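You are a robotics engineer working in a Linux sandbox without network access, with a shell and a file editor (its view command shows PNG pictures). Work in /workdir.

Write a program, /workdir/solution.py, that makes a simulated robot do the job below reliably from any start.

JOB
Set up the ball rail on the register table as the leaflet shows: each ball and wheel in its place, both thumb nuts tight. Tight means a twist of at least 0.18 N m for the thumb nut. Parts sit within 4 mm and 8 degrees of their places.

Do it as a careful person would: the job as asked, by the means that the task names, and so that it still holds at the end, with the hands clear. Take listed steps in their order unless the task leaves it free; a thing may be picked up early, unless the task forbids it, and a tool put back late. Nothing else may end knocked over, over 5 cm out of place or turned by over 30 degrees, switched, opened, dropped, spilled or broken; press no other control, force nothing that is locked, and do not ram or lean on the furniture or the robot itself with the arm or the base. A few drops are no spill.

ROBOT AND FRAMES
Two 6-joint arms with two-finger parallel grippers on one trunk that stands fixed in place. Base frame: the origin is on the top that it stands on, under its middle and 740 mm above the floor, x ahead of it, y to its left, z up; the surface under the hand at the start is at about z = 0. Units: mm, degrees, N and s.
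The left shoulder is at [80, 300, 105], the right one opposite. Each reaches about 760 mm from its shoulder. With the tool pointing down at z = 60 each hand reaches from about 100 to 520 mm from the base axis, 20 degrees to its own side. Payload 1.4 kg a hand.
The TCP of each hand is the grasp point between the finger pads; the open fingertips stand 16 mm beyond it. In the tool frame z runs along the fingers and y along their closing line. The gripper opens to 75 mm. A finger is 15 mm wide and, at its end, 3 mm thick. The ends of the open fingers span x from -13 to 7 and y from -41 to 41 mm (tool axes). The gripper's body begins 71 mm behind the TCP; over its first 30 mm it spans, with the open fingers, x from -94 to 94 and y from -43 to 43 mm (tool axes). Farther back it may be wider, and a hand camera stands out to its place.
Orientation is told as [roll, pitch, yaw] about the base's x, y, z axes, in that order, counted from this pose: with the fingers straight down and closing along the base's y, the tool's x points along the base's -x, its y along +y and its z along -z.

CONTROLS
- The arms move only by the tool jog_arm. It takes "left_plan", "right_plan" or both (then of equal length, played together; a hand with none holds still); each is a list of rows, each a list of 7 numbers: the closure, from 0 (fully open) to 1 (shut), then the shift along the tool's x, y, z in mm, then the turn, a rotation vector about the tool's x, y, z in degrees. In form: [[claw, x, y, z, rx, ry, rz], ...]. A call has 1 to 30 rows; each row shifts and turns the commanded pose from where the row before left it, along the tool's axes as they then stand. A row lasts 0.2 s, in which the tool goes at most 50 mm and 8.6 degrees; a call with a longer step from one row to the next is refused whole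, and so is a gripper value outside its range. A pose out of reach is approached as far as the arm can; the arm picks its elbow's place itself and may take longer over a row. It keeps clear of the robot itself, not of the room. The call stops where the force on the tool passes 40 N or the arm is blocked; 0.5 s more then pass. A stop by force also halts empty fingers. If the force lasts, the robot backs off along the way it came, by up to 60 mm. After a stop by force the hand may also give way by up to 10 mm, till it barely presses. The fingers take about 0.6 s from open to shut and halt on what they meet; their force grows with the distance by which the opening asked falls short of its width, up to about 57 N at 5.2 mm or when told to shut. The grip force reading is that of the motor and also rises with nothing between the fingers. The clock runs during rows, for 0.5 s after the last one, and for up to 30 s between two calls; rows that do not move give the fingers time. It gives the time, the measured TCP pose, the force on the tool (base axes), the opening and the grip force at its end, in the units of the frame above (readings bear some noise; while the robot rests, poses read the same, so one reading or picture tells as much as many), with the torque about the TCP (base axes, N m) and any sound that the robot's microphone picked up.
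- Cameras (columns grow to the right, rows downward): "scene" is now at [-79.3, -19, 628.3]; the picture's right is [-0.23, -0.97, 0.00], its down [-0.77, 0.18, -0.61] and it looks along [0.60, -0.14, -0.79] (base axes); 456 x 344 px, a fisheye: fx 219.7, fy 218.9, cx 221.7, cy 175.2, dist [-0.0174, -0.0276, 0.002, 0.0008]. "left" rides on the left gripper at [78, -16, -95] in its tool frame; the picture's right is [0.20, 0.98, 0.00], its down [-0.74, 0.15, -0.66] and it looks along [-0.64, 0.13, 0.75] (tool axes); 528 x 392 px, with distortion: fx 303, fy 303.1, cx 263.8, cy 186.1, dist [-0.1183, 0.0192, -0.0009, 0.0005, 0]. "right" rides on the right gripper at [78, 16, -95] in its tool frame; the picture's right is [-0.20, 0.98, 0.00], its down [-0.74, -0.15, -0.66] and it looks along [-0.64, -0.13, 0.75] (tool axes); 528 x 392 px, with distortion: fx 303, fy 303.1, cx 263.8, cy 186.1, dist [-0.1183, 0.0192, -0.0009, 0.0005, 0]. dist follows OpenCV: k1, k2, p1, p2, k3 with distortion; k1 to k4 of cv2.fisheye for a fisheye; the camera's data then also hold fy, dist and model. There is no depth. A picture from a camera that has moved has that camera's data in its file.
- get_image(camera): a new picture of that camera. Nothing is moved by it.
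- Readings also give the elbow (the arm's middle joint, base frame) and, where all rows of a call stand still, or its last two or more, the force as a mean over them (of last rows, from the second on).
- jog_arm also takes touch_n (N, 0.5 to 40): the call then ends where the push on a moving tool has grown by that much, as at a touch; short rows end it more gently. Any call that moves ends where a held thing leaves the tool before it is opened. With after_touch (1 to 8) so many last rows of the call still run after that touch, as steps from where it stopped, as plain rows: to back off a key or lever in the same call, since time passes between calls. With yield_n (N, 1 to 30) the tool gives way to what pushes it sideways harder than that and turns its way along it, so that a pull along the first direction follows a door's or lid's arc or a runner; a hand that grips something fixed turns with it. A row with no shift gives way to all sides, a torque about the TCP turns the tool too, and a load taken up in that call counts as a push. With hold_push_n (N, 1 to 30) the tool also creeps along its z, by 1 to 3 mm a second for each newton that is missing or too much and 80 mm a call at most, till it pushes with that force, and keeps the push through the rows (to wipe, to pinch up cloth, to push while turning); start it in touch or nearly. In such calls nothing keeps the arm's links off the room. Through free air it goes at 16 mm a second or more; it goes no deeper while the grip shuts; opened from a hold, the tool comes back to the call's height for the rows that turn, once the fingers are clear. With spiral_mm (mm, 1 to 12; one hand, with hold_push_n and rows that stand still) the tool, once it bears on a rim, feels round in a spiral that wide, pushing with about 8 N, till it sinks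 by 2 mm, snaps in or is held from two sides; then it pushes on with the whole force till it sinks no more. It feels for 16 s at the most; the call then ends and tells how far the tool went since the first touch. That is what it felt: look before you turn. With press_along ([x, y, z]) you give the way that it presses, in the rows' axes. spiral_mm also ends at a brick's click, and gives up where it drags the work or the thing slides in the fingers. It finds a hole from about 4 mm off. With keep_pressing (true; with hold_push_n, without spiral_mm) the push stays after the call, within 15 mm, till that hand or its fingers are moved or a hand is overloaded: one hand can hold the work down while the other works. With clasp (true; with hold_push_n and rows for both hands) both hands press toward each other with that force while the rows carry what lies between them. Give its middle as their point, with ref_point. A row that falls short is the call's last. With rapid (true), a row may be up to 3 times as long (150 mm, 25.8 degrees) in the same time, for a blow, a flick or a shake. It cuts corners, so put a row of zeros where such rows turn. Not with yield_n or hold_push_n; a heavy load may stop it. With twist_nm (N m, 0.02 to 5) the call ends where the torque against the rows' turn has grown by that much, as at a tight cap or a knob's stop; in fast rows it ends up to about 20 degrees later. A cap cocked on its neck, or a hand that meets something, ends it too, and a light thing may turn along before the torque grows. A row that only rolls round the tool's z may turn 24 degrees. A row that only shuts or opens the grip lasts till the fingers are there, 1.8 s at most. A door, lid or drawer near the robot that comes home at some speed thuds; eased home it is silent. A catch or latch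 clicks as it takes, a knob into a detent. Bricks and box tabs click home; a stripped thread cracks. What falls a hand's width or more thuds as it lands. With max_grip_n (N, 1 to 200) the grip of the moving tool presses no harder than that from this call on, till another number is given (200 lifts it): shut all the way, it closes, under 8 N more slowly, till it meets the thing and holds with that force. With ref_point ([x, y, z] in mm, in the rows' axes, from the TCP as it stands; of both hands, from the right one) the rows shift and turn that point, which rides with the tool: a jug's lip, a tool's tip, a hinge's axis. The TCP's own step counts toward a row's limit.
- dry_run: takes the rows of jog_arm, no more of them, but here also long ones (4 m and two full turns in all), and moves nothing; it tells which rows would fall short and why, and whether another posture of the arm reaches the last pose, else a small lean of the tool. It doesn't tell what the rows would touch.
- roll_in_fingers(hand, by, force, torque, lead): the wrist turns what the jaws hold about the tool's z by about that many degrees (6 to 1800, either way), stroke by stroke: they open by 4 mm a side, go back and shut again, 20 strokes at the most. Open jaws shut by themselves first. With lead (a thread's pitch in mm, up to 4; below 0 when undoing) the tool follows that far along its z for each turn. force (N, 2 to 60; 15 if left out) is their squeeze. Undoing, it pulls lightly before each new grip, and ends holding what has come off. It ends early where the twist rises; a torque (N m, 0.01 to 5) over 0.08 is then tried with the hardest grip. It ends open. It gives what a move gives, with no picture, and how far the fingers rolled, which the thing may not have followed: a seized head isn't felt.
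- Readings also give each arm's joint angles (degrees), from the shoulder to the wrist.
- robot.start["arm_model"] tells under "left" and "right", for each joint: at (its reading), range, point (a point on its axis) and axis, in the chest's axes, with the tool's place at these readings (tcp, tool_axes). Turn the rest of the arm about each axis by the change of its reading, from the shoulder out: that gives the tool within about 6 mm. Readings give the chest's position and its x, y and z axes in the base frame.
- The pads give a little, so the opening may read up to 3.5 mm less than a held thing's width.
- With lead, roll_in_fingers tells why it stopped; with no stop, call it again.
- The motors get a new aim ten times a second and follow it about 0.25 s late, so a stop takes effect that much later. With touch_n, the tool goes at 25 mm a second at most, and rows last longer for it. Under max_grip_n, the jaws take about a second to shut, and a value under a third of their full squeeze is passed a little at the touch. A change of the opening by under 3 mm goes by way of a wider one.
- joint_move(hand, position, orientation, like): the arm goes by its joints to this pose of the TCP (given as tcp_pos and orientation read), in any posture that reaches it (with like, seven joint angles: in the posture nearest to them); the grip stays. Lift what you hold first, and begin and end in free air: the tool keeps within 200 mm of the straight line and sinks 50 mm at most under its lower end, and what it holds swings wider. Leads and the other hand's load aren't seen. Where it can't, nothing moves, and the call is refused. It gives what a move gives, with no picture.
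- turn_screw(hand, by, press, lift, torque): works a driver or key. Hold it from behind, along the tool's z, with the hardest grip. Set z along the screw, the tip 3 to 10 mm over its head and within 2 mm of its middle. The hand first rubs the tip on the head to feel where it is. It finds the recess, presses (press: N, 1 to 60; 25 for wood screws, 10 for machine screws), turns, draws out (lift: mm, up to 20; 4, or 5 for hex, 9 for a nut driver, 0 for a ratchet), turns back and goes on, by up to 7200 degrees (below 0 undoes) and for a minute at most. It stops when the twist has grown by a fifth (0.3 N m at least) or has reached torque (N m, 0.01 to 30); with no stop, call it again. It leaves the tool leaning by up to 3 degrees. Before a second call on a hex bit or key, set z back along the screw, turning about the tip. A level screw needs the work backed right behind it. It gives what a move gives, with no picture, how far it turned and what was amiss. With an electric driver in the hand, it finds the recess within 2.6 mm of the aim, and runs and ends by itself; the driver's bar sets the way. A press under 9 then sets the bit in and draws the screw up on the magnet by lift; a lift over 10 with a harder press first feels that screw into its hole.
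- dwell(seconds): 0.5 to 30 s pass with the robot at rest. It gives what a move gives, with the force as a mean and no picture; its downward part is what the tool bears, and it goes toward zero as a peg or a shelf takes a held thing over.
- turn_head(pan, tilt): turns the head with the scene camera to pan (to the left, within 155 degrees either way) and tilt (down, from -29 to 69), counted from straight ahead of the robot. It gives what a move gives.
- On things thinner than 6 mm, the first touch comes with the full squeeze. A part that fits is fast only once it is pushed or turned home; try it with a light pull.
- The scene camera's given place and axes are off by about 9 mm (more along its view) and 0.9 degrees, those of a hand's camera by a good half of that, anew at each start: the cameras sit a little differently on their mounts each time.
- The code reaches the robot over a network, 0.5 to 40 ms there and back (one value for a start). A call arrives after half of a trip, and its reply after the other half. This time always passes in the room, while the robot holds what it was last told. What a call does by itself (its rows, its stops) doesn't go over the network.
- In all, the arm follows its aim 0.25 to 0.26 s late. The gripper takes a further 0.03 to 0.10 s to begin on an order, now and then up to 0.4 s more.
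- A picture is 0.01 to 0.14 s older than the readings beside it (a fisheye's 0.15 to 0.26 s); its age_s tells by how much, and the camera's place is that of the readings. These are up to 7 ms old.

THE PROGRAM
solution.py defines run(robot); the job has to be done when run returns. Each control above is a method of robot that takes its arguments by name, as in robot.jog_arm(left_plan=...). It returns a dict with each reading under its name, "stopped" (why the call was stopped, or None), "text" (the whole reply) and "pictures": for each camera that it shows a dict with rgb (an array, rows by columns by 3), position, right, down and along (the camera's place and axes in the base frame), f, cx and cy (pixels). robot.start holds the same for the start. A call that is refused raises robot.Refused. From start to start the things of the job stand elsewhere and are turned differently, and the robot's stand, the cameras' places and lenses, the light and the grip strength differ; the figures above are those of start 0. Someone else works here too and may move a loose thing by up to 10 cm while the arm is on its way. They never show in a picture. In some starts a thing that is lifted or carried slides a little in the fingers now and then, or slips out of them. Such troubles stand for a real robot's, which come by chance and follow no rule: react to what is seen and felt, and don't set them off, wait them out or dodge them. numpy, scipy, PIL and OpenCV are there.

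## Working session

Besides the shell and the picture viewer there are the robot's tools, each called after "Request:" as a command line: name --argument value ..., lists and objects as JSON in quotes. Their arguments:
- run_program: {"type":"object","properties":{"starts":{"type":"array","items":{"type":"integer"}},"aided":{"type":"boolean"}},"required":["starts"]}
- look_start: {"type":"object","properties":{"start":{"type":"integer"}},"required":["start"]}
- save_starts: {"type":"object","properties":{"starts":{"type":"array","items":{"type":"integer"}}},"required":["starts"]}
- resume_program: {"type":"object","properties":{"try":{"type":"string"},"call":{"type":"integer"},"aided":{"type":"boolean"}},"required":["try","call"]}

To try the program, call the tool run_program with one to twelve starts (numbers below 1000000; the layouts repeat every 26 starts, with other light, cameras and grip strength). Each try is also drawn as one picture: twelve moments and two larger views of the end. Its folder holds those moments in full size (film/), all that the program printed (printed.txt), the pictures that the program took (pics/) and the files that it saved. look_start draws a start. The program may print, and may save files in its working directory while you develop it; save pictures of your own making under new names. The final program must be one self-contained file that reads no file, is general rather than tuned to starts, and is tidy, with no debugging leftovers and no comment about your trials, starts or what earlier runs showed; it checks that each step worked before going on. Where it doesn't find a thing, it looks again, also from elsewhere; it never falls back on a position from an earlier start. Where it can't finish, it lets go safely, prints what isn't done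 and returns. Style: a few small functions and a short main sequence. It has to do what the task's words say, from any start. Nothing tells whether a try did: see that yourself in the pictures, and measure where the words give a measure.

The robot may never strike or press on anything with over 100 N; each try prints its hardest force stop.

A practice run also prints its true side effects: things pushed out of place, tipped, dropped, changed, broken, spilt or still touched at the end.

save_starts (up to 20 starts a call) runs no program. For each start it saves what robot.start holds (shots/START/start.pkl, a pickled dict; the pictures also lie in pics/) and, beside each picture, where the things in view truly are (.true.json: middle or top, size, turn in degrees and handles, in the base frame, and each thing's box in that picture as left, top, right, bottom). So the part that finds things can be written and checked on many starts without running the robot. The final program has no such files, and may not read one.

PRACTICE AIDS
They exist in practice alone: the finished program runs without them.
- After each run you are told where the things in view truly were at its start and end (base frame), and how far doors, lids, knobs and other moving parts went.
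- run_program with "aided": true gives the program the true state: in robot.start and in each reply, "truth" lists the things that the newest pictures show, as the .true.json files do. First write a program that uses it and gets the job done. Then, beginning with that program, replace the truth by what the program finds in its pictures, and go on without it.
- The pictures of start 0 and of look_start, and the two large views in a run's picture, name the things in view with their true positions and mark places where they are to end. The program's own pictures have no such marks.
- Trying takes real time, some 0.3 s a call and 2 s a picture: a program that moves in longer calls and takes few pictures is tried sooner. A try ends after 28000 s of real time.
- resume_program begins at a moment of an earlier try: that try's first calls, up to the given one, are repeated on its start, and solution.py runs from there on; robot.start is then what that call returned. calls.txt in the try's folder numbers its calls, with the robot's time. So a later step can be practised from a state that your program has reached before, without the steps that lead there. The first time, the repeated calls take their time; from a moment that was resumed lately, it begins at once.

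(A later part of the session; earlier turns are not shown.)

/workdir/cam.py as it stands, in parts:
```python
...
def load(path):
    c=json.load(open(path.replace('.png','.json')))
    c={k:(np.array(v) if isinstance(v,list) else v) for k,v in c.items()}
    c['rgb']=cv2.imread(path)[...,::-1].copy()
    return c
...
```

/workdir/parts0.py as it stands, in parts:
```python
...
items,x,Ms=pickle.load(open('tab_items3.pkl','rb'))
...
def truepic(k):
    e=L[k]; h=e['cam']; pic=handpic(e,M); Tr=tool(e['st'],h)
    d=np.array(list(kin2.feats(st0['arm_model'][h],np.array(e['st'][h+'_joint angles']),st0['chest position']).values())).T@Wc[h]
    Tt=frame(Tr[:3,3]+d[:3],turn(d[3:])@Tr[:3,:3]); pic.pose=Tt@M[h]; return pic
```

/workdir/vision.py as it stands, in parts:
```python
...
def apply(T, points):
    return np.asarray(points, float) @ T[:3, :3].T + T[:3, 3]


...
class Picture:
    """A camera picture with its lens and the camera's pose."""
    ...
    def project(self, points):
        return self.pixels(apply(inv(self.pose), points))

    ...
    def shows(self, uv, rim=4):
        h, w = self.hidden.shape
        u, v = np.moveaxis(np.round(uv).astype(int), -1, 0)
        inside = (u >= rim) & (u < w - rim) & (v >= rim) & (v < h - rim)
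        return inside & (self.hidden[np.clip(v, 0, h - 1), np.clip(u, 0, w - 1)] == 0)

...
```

View /workdir/v/a.png

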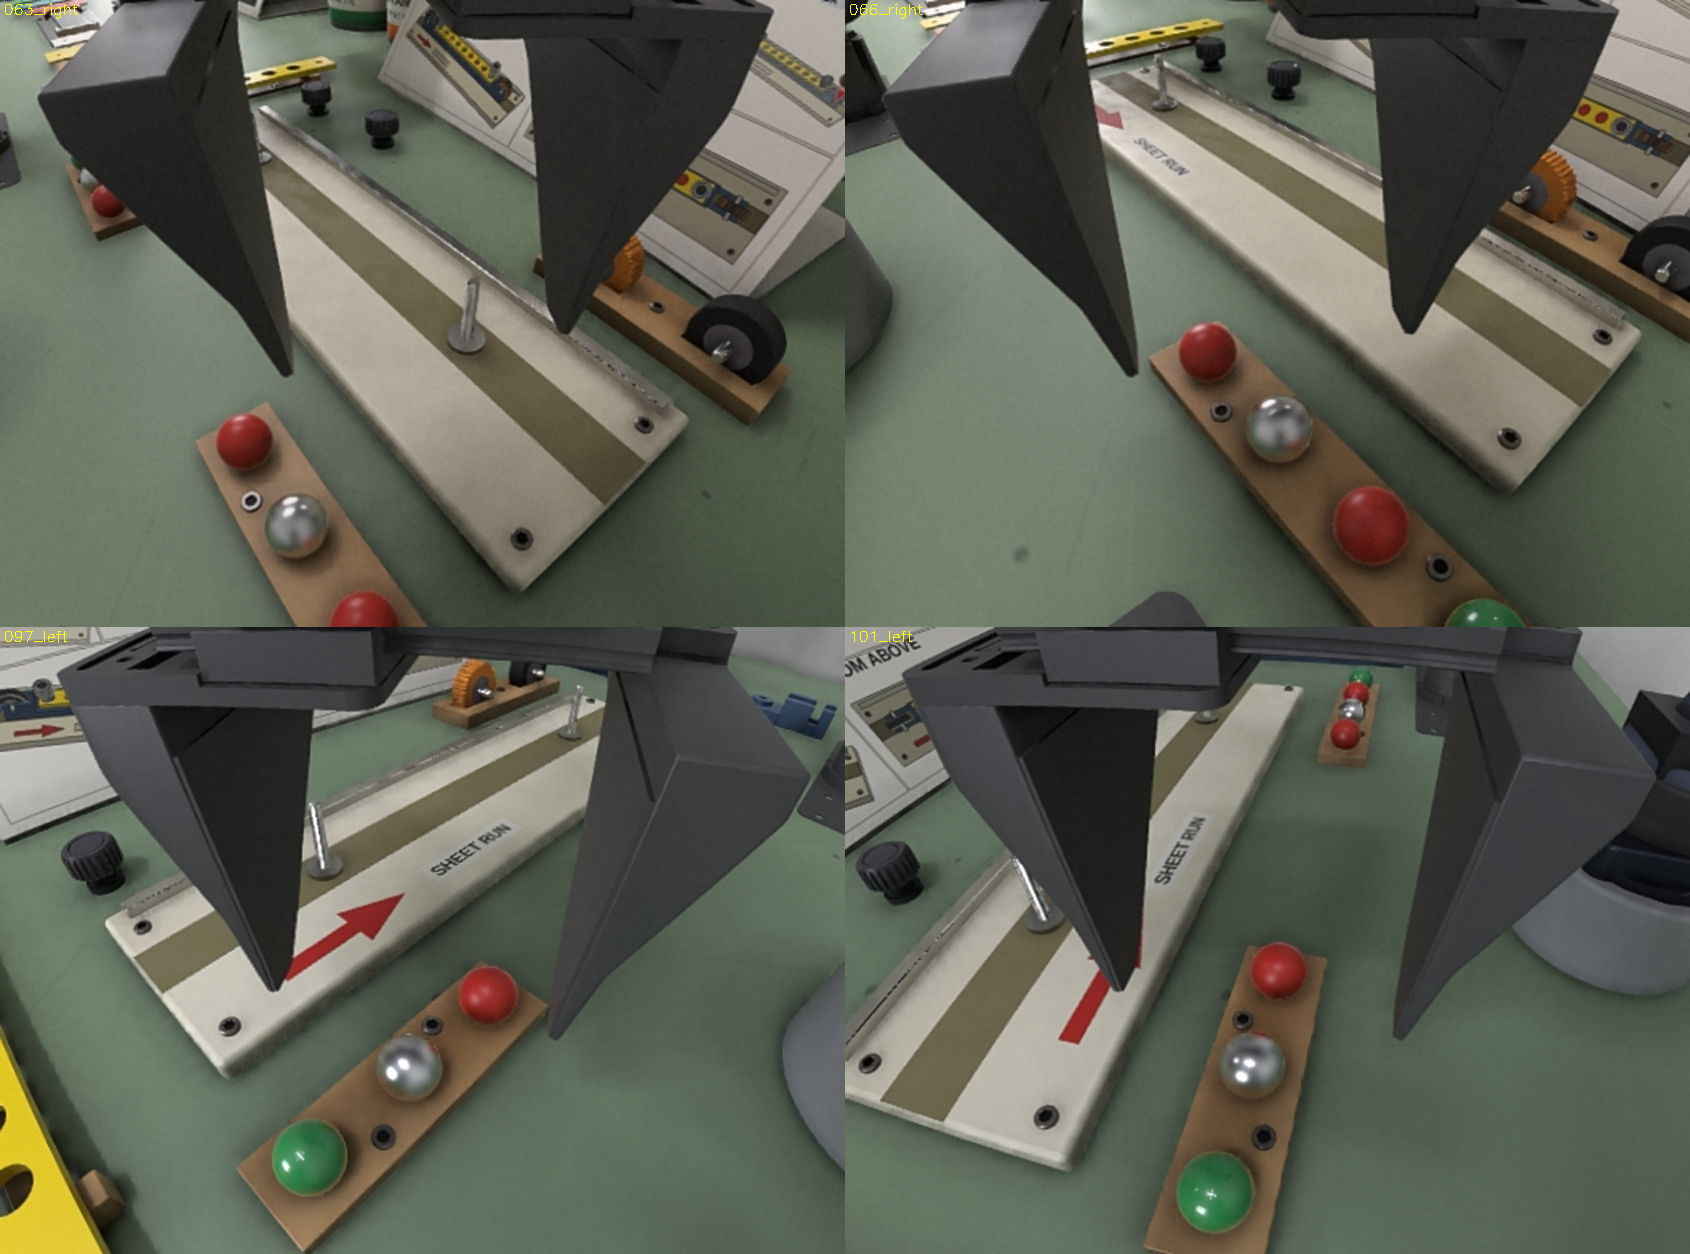

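View /workdir/v/b.png

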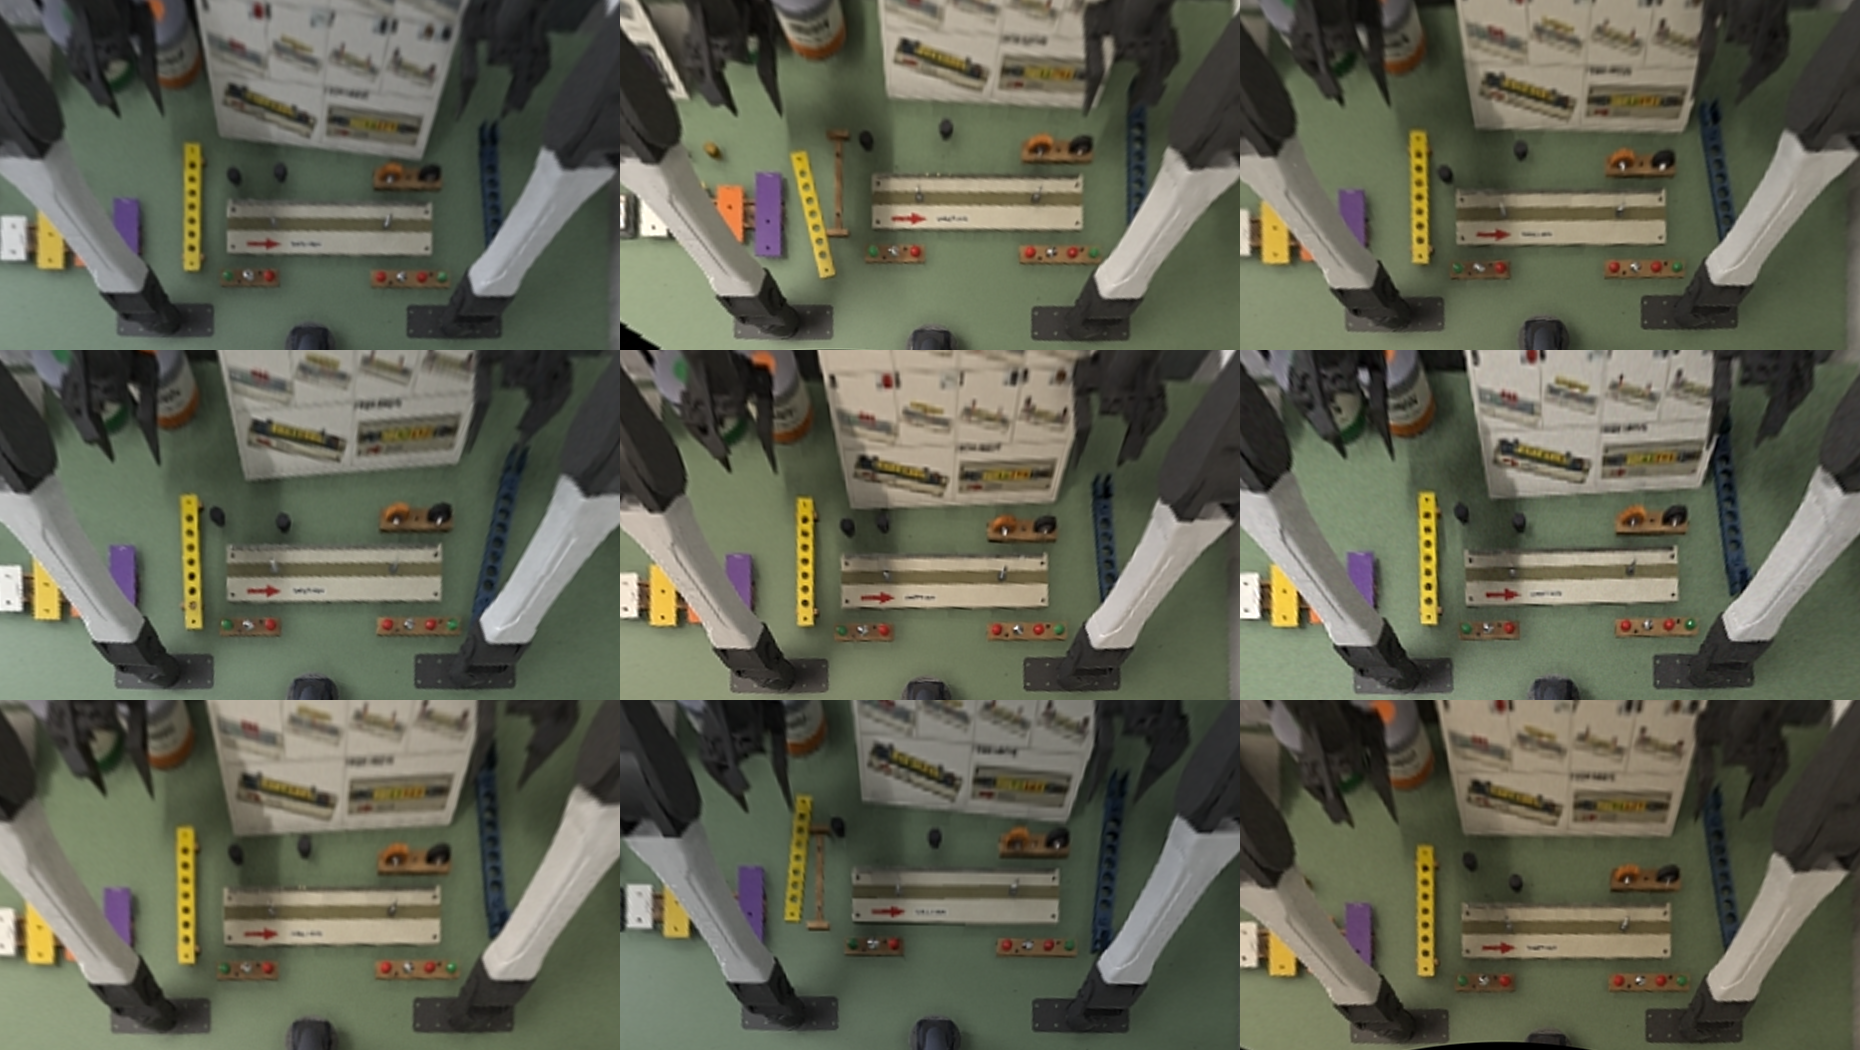

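```bash
cd /workdir && cat > col0.py <<'EOF'
from parts0 import *
import glob
def tones(pic):
    t=np.log(pic.rgb+6); t=np.stack([t[...,0]-t[...,1],t[...,2]-t[...,1],t[...,1]],-1)
    g=(t[...,0]<-.04)&(t[...,1]<-.04)&(t[...,2]>3.6)&(t[...,0]+t[...,1]<-.25)&(np.abs(t[...,0]-t[...,1])<.3)
    return t-np.median(t[g],0),np.median(t[g],0),g.mean()
out=[]
for s in range(20):
    st=pickle.load(open(f'shots/{s}/start.pkl','rb'))
    print(s,*[(c,tones(Picture(st['pictures'][c]))[1],round(tones(Picture(st['pictures'][c]))[2],2)) for c in ('scene','left','right')])
S=dict(red=[(147,83,16),(147,-144,16),(147,-228,16)],green=[(147,167,16),(147,-270,16)],steel=[(147,125,16),(147,-186,16)],nut=[(349,155,20),(358,62,20)],rubber=[(353,-241,38)],brush=[(353,-161,38)],
  wood=[(147,-207,8),(353,-190,11)],table=[(225,-60,12),(285,-60,12),(225,-200,12)],stripe=[(255,-60,12),(255,-200,12)],rail=[(288+126,-370,12),(288-100,-386,12)],keeper=[(285+100,240,18),(285+14,240,18)])
for n,Ps in S.items():
    R=[]
    for k in range(1,31):
        pic=truepic(k); t,m,_=tones(pic)
        if n=='red': print(k,m,_)
        for p in Ps:
            q=apply(inv(pic.pose),p); uv=pic.project(np.array(p,float))
            if q[2]>50 and q[2]<330 and pic.shows(uv[None],12)[0]:
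                r=max(1,int((7 if n in('red','green','steel','nut') else 2)*303/q[2])); u,v=uv.astype(int); R.append(np.median(t[v-r:v+r+1,u-r:u+r+1].reshape(-1,3),0))
    print(n,len(R),np.percentile(R,[10,50,90],axis=0).T.ravel())
EOF
python3 col0.py
```

```text
0 ('scene', array([-0.15, -0.17,  4.61], dtype=float32), np.float64(0.2)) ('left', array([-0.14, -0.15,  4.89], dtype=float32), np.float64(0.4)) ('right', array([-0.13, -0.2 ,  4.52], dtype=float32), np.float64(0.39))
1 ('scene', array([-0.14, -0.17,  4.8 ], dtype=float32), np.float64(0.18)) ('left', array([-0.17, -0.12,  4.75], dtype=float32), np.float64(0.24)) ('right', array([-0.13, -0.17,  4.77], dtype=float32), np.float64(0.38))
2 ('scene', array([-0.09, -0.25,  4.81], dtype=float32), np.float64(0.19)) ('left', array([-0.14, -0.22,  4.87], dtype=float32), np.float64(0.49)) ('right', array([-0.13, -0.24,  4.71], dtype=float32), np.float64(0.42))
3 ('scene', array([-0.06, -0.27,  4.84], dtype=float32), np.float64(0.18)) ('left', array([-0.06, -0.26,  5.06], dtype=float32), np.float64(0.36)) ('right', array([-0.08, -0.26,  4.88], dtype=float32), np.float64(0.43))
4 ('scene', array([-0.09, -0.26,  4.7 ], dtype=float32), np.float64(0.22)) ('left', array([-0.1 , -0.25,  4.99], dtype=float32), np.float64(0.49)) ('right', array([-0.12, -0.23,  4.55], dtype=float32), np.float64(0.38))
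5 ('scene', array([-0.14, -0.26,  4.79], dtype=float32), np.float64(0.24)) ('left', array([-0.09, -0.28,  5.16], dtype=float32), np.float64(0.48)) ('right', array([-0.11, -0.29,  4.76], dtype=float32), np.float64(0.45))
6 ('scene', array([-0.14, -0.2 ,  4.74], dtype=float32), np.float64(0.22)) ('left', array([-0.16, -0.17,  4.84], dtype=float32), np.float64(0.49)) ('right', array([-0.17, -0.17,  4.73], dtype=float32), np.float64(0.45))
7 ('scene', array([-0.11, -0.21,  4.79], dtype=float32), np.float64(0.19)) ('left', array([-0.11, -0.22,  4.95], dtype=float32), np.float64(0.45)) ('right', array([-0.13, -0.22,  4.54], dtype=float32), np.float64(0.46))
8 ('scene', array([-0.07, -0.25,  4.76], dtype=float32), np.float64(0.21)) ('left', array([-0.1 , -0.21,  4.92], dtype=float32), np.float64(0.46)) ('right', array([-0.11, -0.23,  4.59], dtype=float32), np.float64(0.38))
9 ('scene', array([-0.14, -0.22,  4.59], dtype=float32), np.float64(0.17)) ('left', array([-0.1 , -0.21,  4.9 ], dtype=float32), np.float64(0.44)) ('right', array([-0.13, -0.23,  4.62], dtype=float32), np.float64(0.39))
10 ('scene', array([-0.11, -0.21,  4.83], dtype=float32), np.float64(0.26)) ('left', array([-0.05, -0.27,  4.62], dtype=float32), np.float64(0.16)) ('right', array([-0.1 , -0.25,  4.77], dtype=float32), np.float64(0.33))
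11 ('scene', array([-0.11, -0.27,  4.89], dtype=float32), np.float64(0.24)) ('left', array([-0.11, -0.27,  5.01], dtype=float32), np.float64(0.44)) ('right', array([-0.11, -0.27,  4.85], dtype=float32), np.float64(0.38))
12 ('scene', array([-0.09, -0.25,  4.81], dtype=float32), np.float64(0.26)) ('left', array([-0.08, -0.24,  4.96], dtype=float32), np.float64(0.45)) ('right', array([-0.12, -0.25,  4.79], dtype=float32), np.float64(0.42))
13 ('scene', array([-0.1 , -0.21,  4.61], dtype=float32), np.float64(0.19)) ('left', array([-0.11, -0.2 ,  4.77], dtype=float32), np.float64(0.48)) ('right', array([-0.06, -0.23,  4.6 ], dtype=float32), np.float64(0.32))
14 ('scene', array([-0.14, -0.19,  4.57], dtype=float32), np.float64(0.2)) ('left', array([-0.12, -0.22,  4.81], dtype=float32), np.float64(0.46)) ('right', array([-0.15, -0.22,  4.61], dtype=float32), np.float64(0.44))
15 ('scene', array([-0.11, -0.21,  4.61], dtype=float32), np.float64(0.2)) ('left', array([-0.12, -0.23,  4.69], dtype=float32), np.float64(0.51)) ('right', array([-0.13, -0.19,  4.48], dtype=float32), np.float64(0.4))
16 ('scene', array([-0.06, -0.31,  4.57], dtype=float32), np.float64(0.14)) ('left', array([-0.11, -0.26,  4.7 ], dtype=float32), np.float64(0.48)) ('right', array([-0.07, -0.31,  4.6 ], dtype=float32), np.float64(0.41))
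17 ('scene', array([-0.07, -0.3 ,  4.85], dtype=float32), np.float64(0.23)) ('left', array([-0.07, -0.28,  5.1 ], dtype=float32), np.float64(0.45)) ('right', array([-0.11, -0.29,  4.85], dtype=float32), np.float64(0.39))
18 ('scene', array([-0.16, -0.18,  4.68], dtype=float32), np.float64(0.23)) ('left', array([-0.1 , -0.21,  4.65], dtype=float32), np.float64(0.43)) ('right', array([-0.19, -0.17,  4.71], dtype=float32), np.float64(0.46))
19 ('scene', array([-0.23, -0.2 ,  4.57], dtype=float32), np.float64(0.2)) ('left', array([-0.17, -0.21,  4.81], dtype=float32), np.float64(0.4)) ('right', array([-0.15, -0.22,  4.75], dtype=float32), np.float64(0.48))
1 [-0.13 -0.19  4.63] 0.47558170995670995
2 [-0.13 -0.19  4.59] 0.5499574829931972
3 [-0.13 -0.19  4.57] 0.5569872835497836
4 [-0.13 -0.2   4.39] 0.3932823129251701
5 [-0.13 -0.19  4.63] 0.5513876004947433
6 [-0.13 -0.2   4.52] 0.36335613790970933
7 [-0.12 -0.19  4.64] 0.24688852813852813
8 [-0.11 -0.2   4.58] 0.1754889455782313
9 [-0.11 -0.17  4.86] 0.22364428726035868
10 [-0.11 -0.17  4.86] 0.19579564780457637
11 [-0.12 -0.18  4.89] 0.3440398886827458
12 [-0.12 -0.18  4.81] 0.345242926716141
13 [-0.11 -0.18  4.8 ] 0.2877676638837353
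14 [-0.12 -0.19  4.58] 0.21259469696969696
15 [-0.11 -0.2   4.6 ] 0.20928996598639457
16 [-0.12 -0.19  4.66] 0.3402471784168213
17 [-0.11 -0.2   4.33] 0.13961522108843538
18 [-0.11 -0.2   4.58] 0.2670116341991342
19 [-0.11 -0.18  4.64] 0.26896838280766855
20 [-0.13 -0.19  4.61] 0.4495545377241806
21 [-0.14 -0.16  4.86] 0.37119279529993815
22 [-0.14 -0.16  4.71] 0.4535936533704391
23 [-0.14 -0.16  4.63] 0.38517992424242425
24 [-0.14 -0.16  4.72] 0.31580956246134817
25 [-0.15 -0.17  4.66] 0.358413535868893
26 [-0.15 -0.17  4.66] 0.36903312461348176
27 [-0.14 -0.16  4.72] 0.198298353432282
28 [-0.15 -0.16  4.74] 0.436354939703154
29 [-0.15 -0.17  4.63] 0.42443085188620905
30 [-0.14 -0.17  4.8 ] 0.3407786410018553
red 9 [ 1.16  1.2   1.26  0.05  0.07  0.08 -1.1  -0.99 -0.81]
green 2 [-0.57 -0.56 -0.54 -0.29 -0.28 -0.27  0.09  0.12  0.14]
steel 6 [ 0.12  0.13  0.14  0.16  0.17  0.18 -0.06  0.08  0.17]
nut 20 [ 0.14  0.14  0.15  0.22  0.24  0.27 -0.95 -0.73 -0.58]
rubber 8 [ 0.14  0.15  0.15  0.17  0.18  0.2  -1.09 -0.88 -0.61]
brush 10 [ 0.6   0.62  0.65 -0.71 -0.61 -0.59 -0.37 -0.13 -0.05]
wood 15 [ 0.3   0.39  0.41 -0.21 -0.18  0.01 -0.6  -0.33 -0.08]
table 36 [0.15 0.16 0.17 0.07 0.09 0.11 0.16 0.44 0.63]
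stripe 24 [ 0.17  0.18  0.19 -0.13 -0.09 -0.05 -0.42 -0.06  0.09]
rail 11 [-0.17 -0.11 -0.05  0.43  0.46  0.5  -0.61 -0.51 -0.36]
keeper 7 [ 0.19  0.26  0.27 -1.64 -1.38 -0.39  0.1   0.3   0.76]
```

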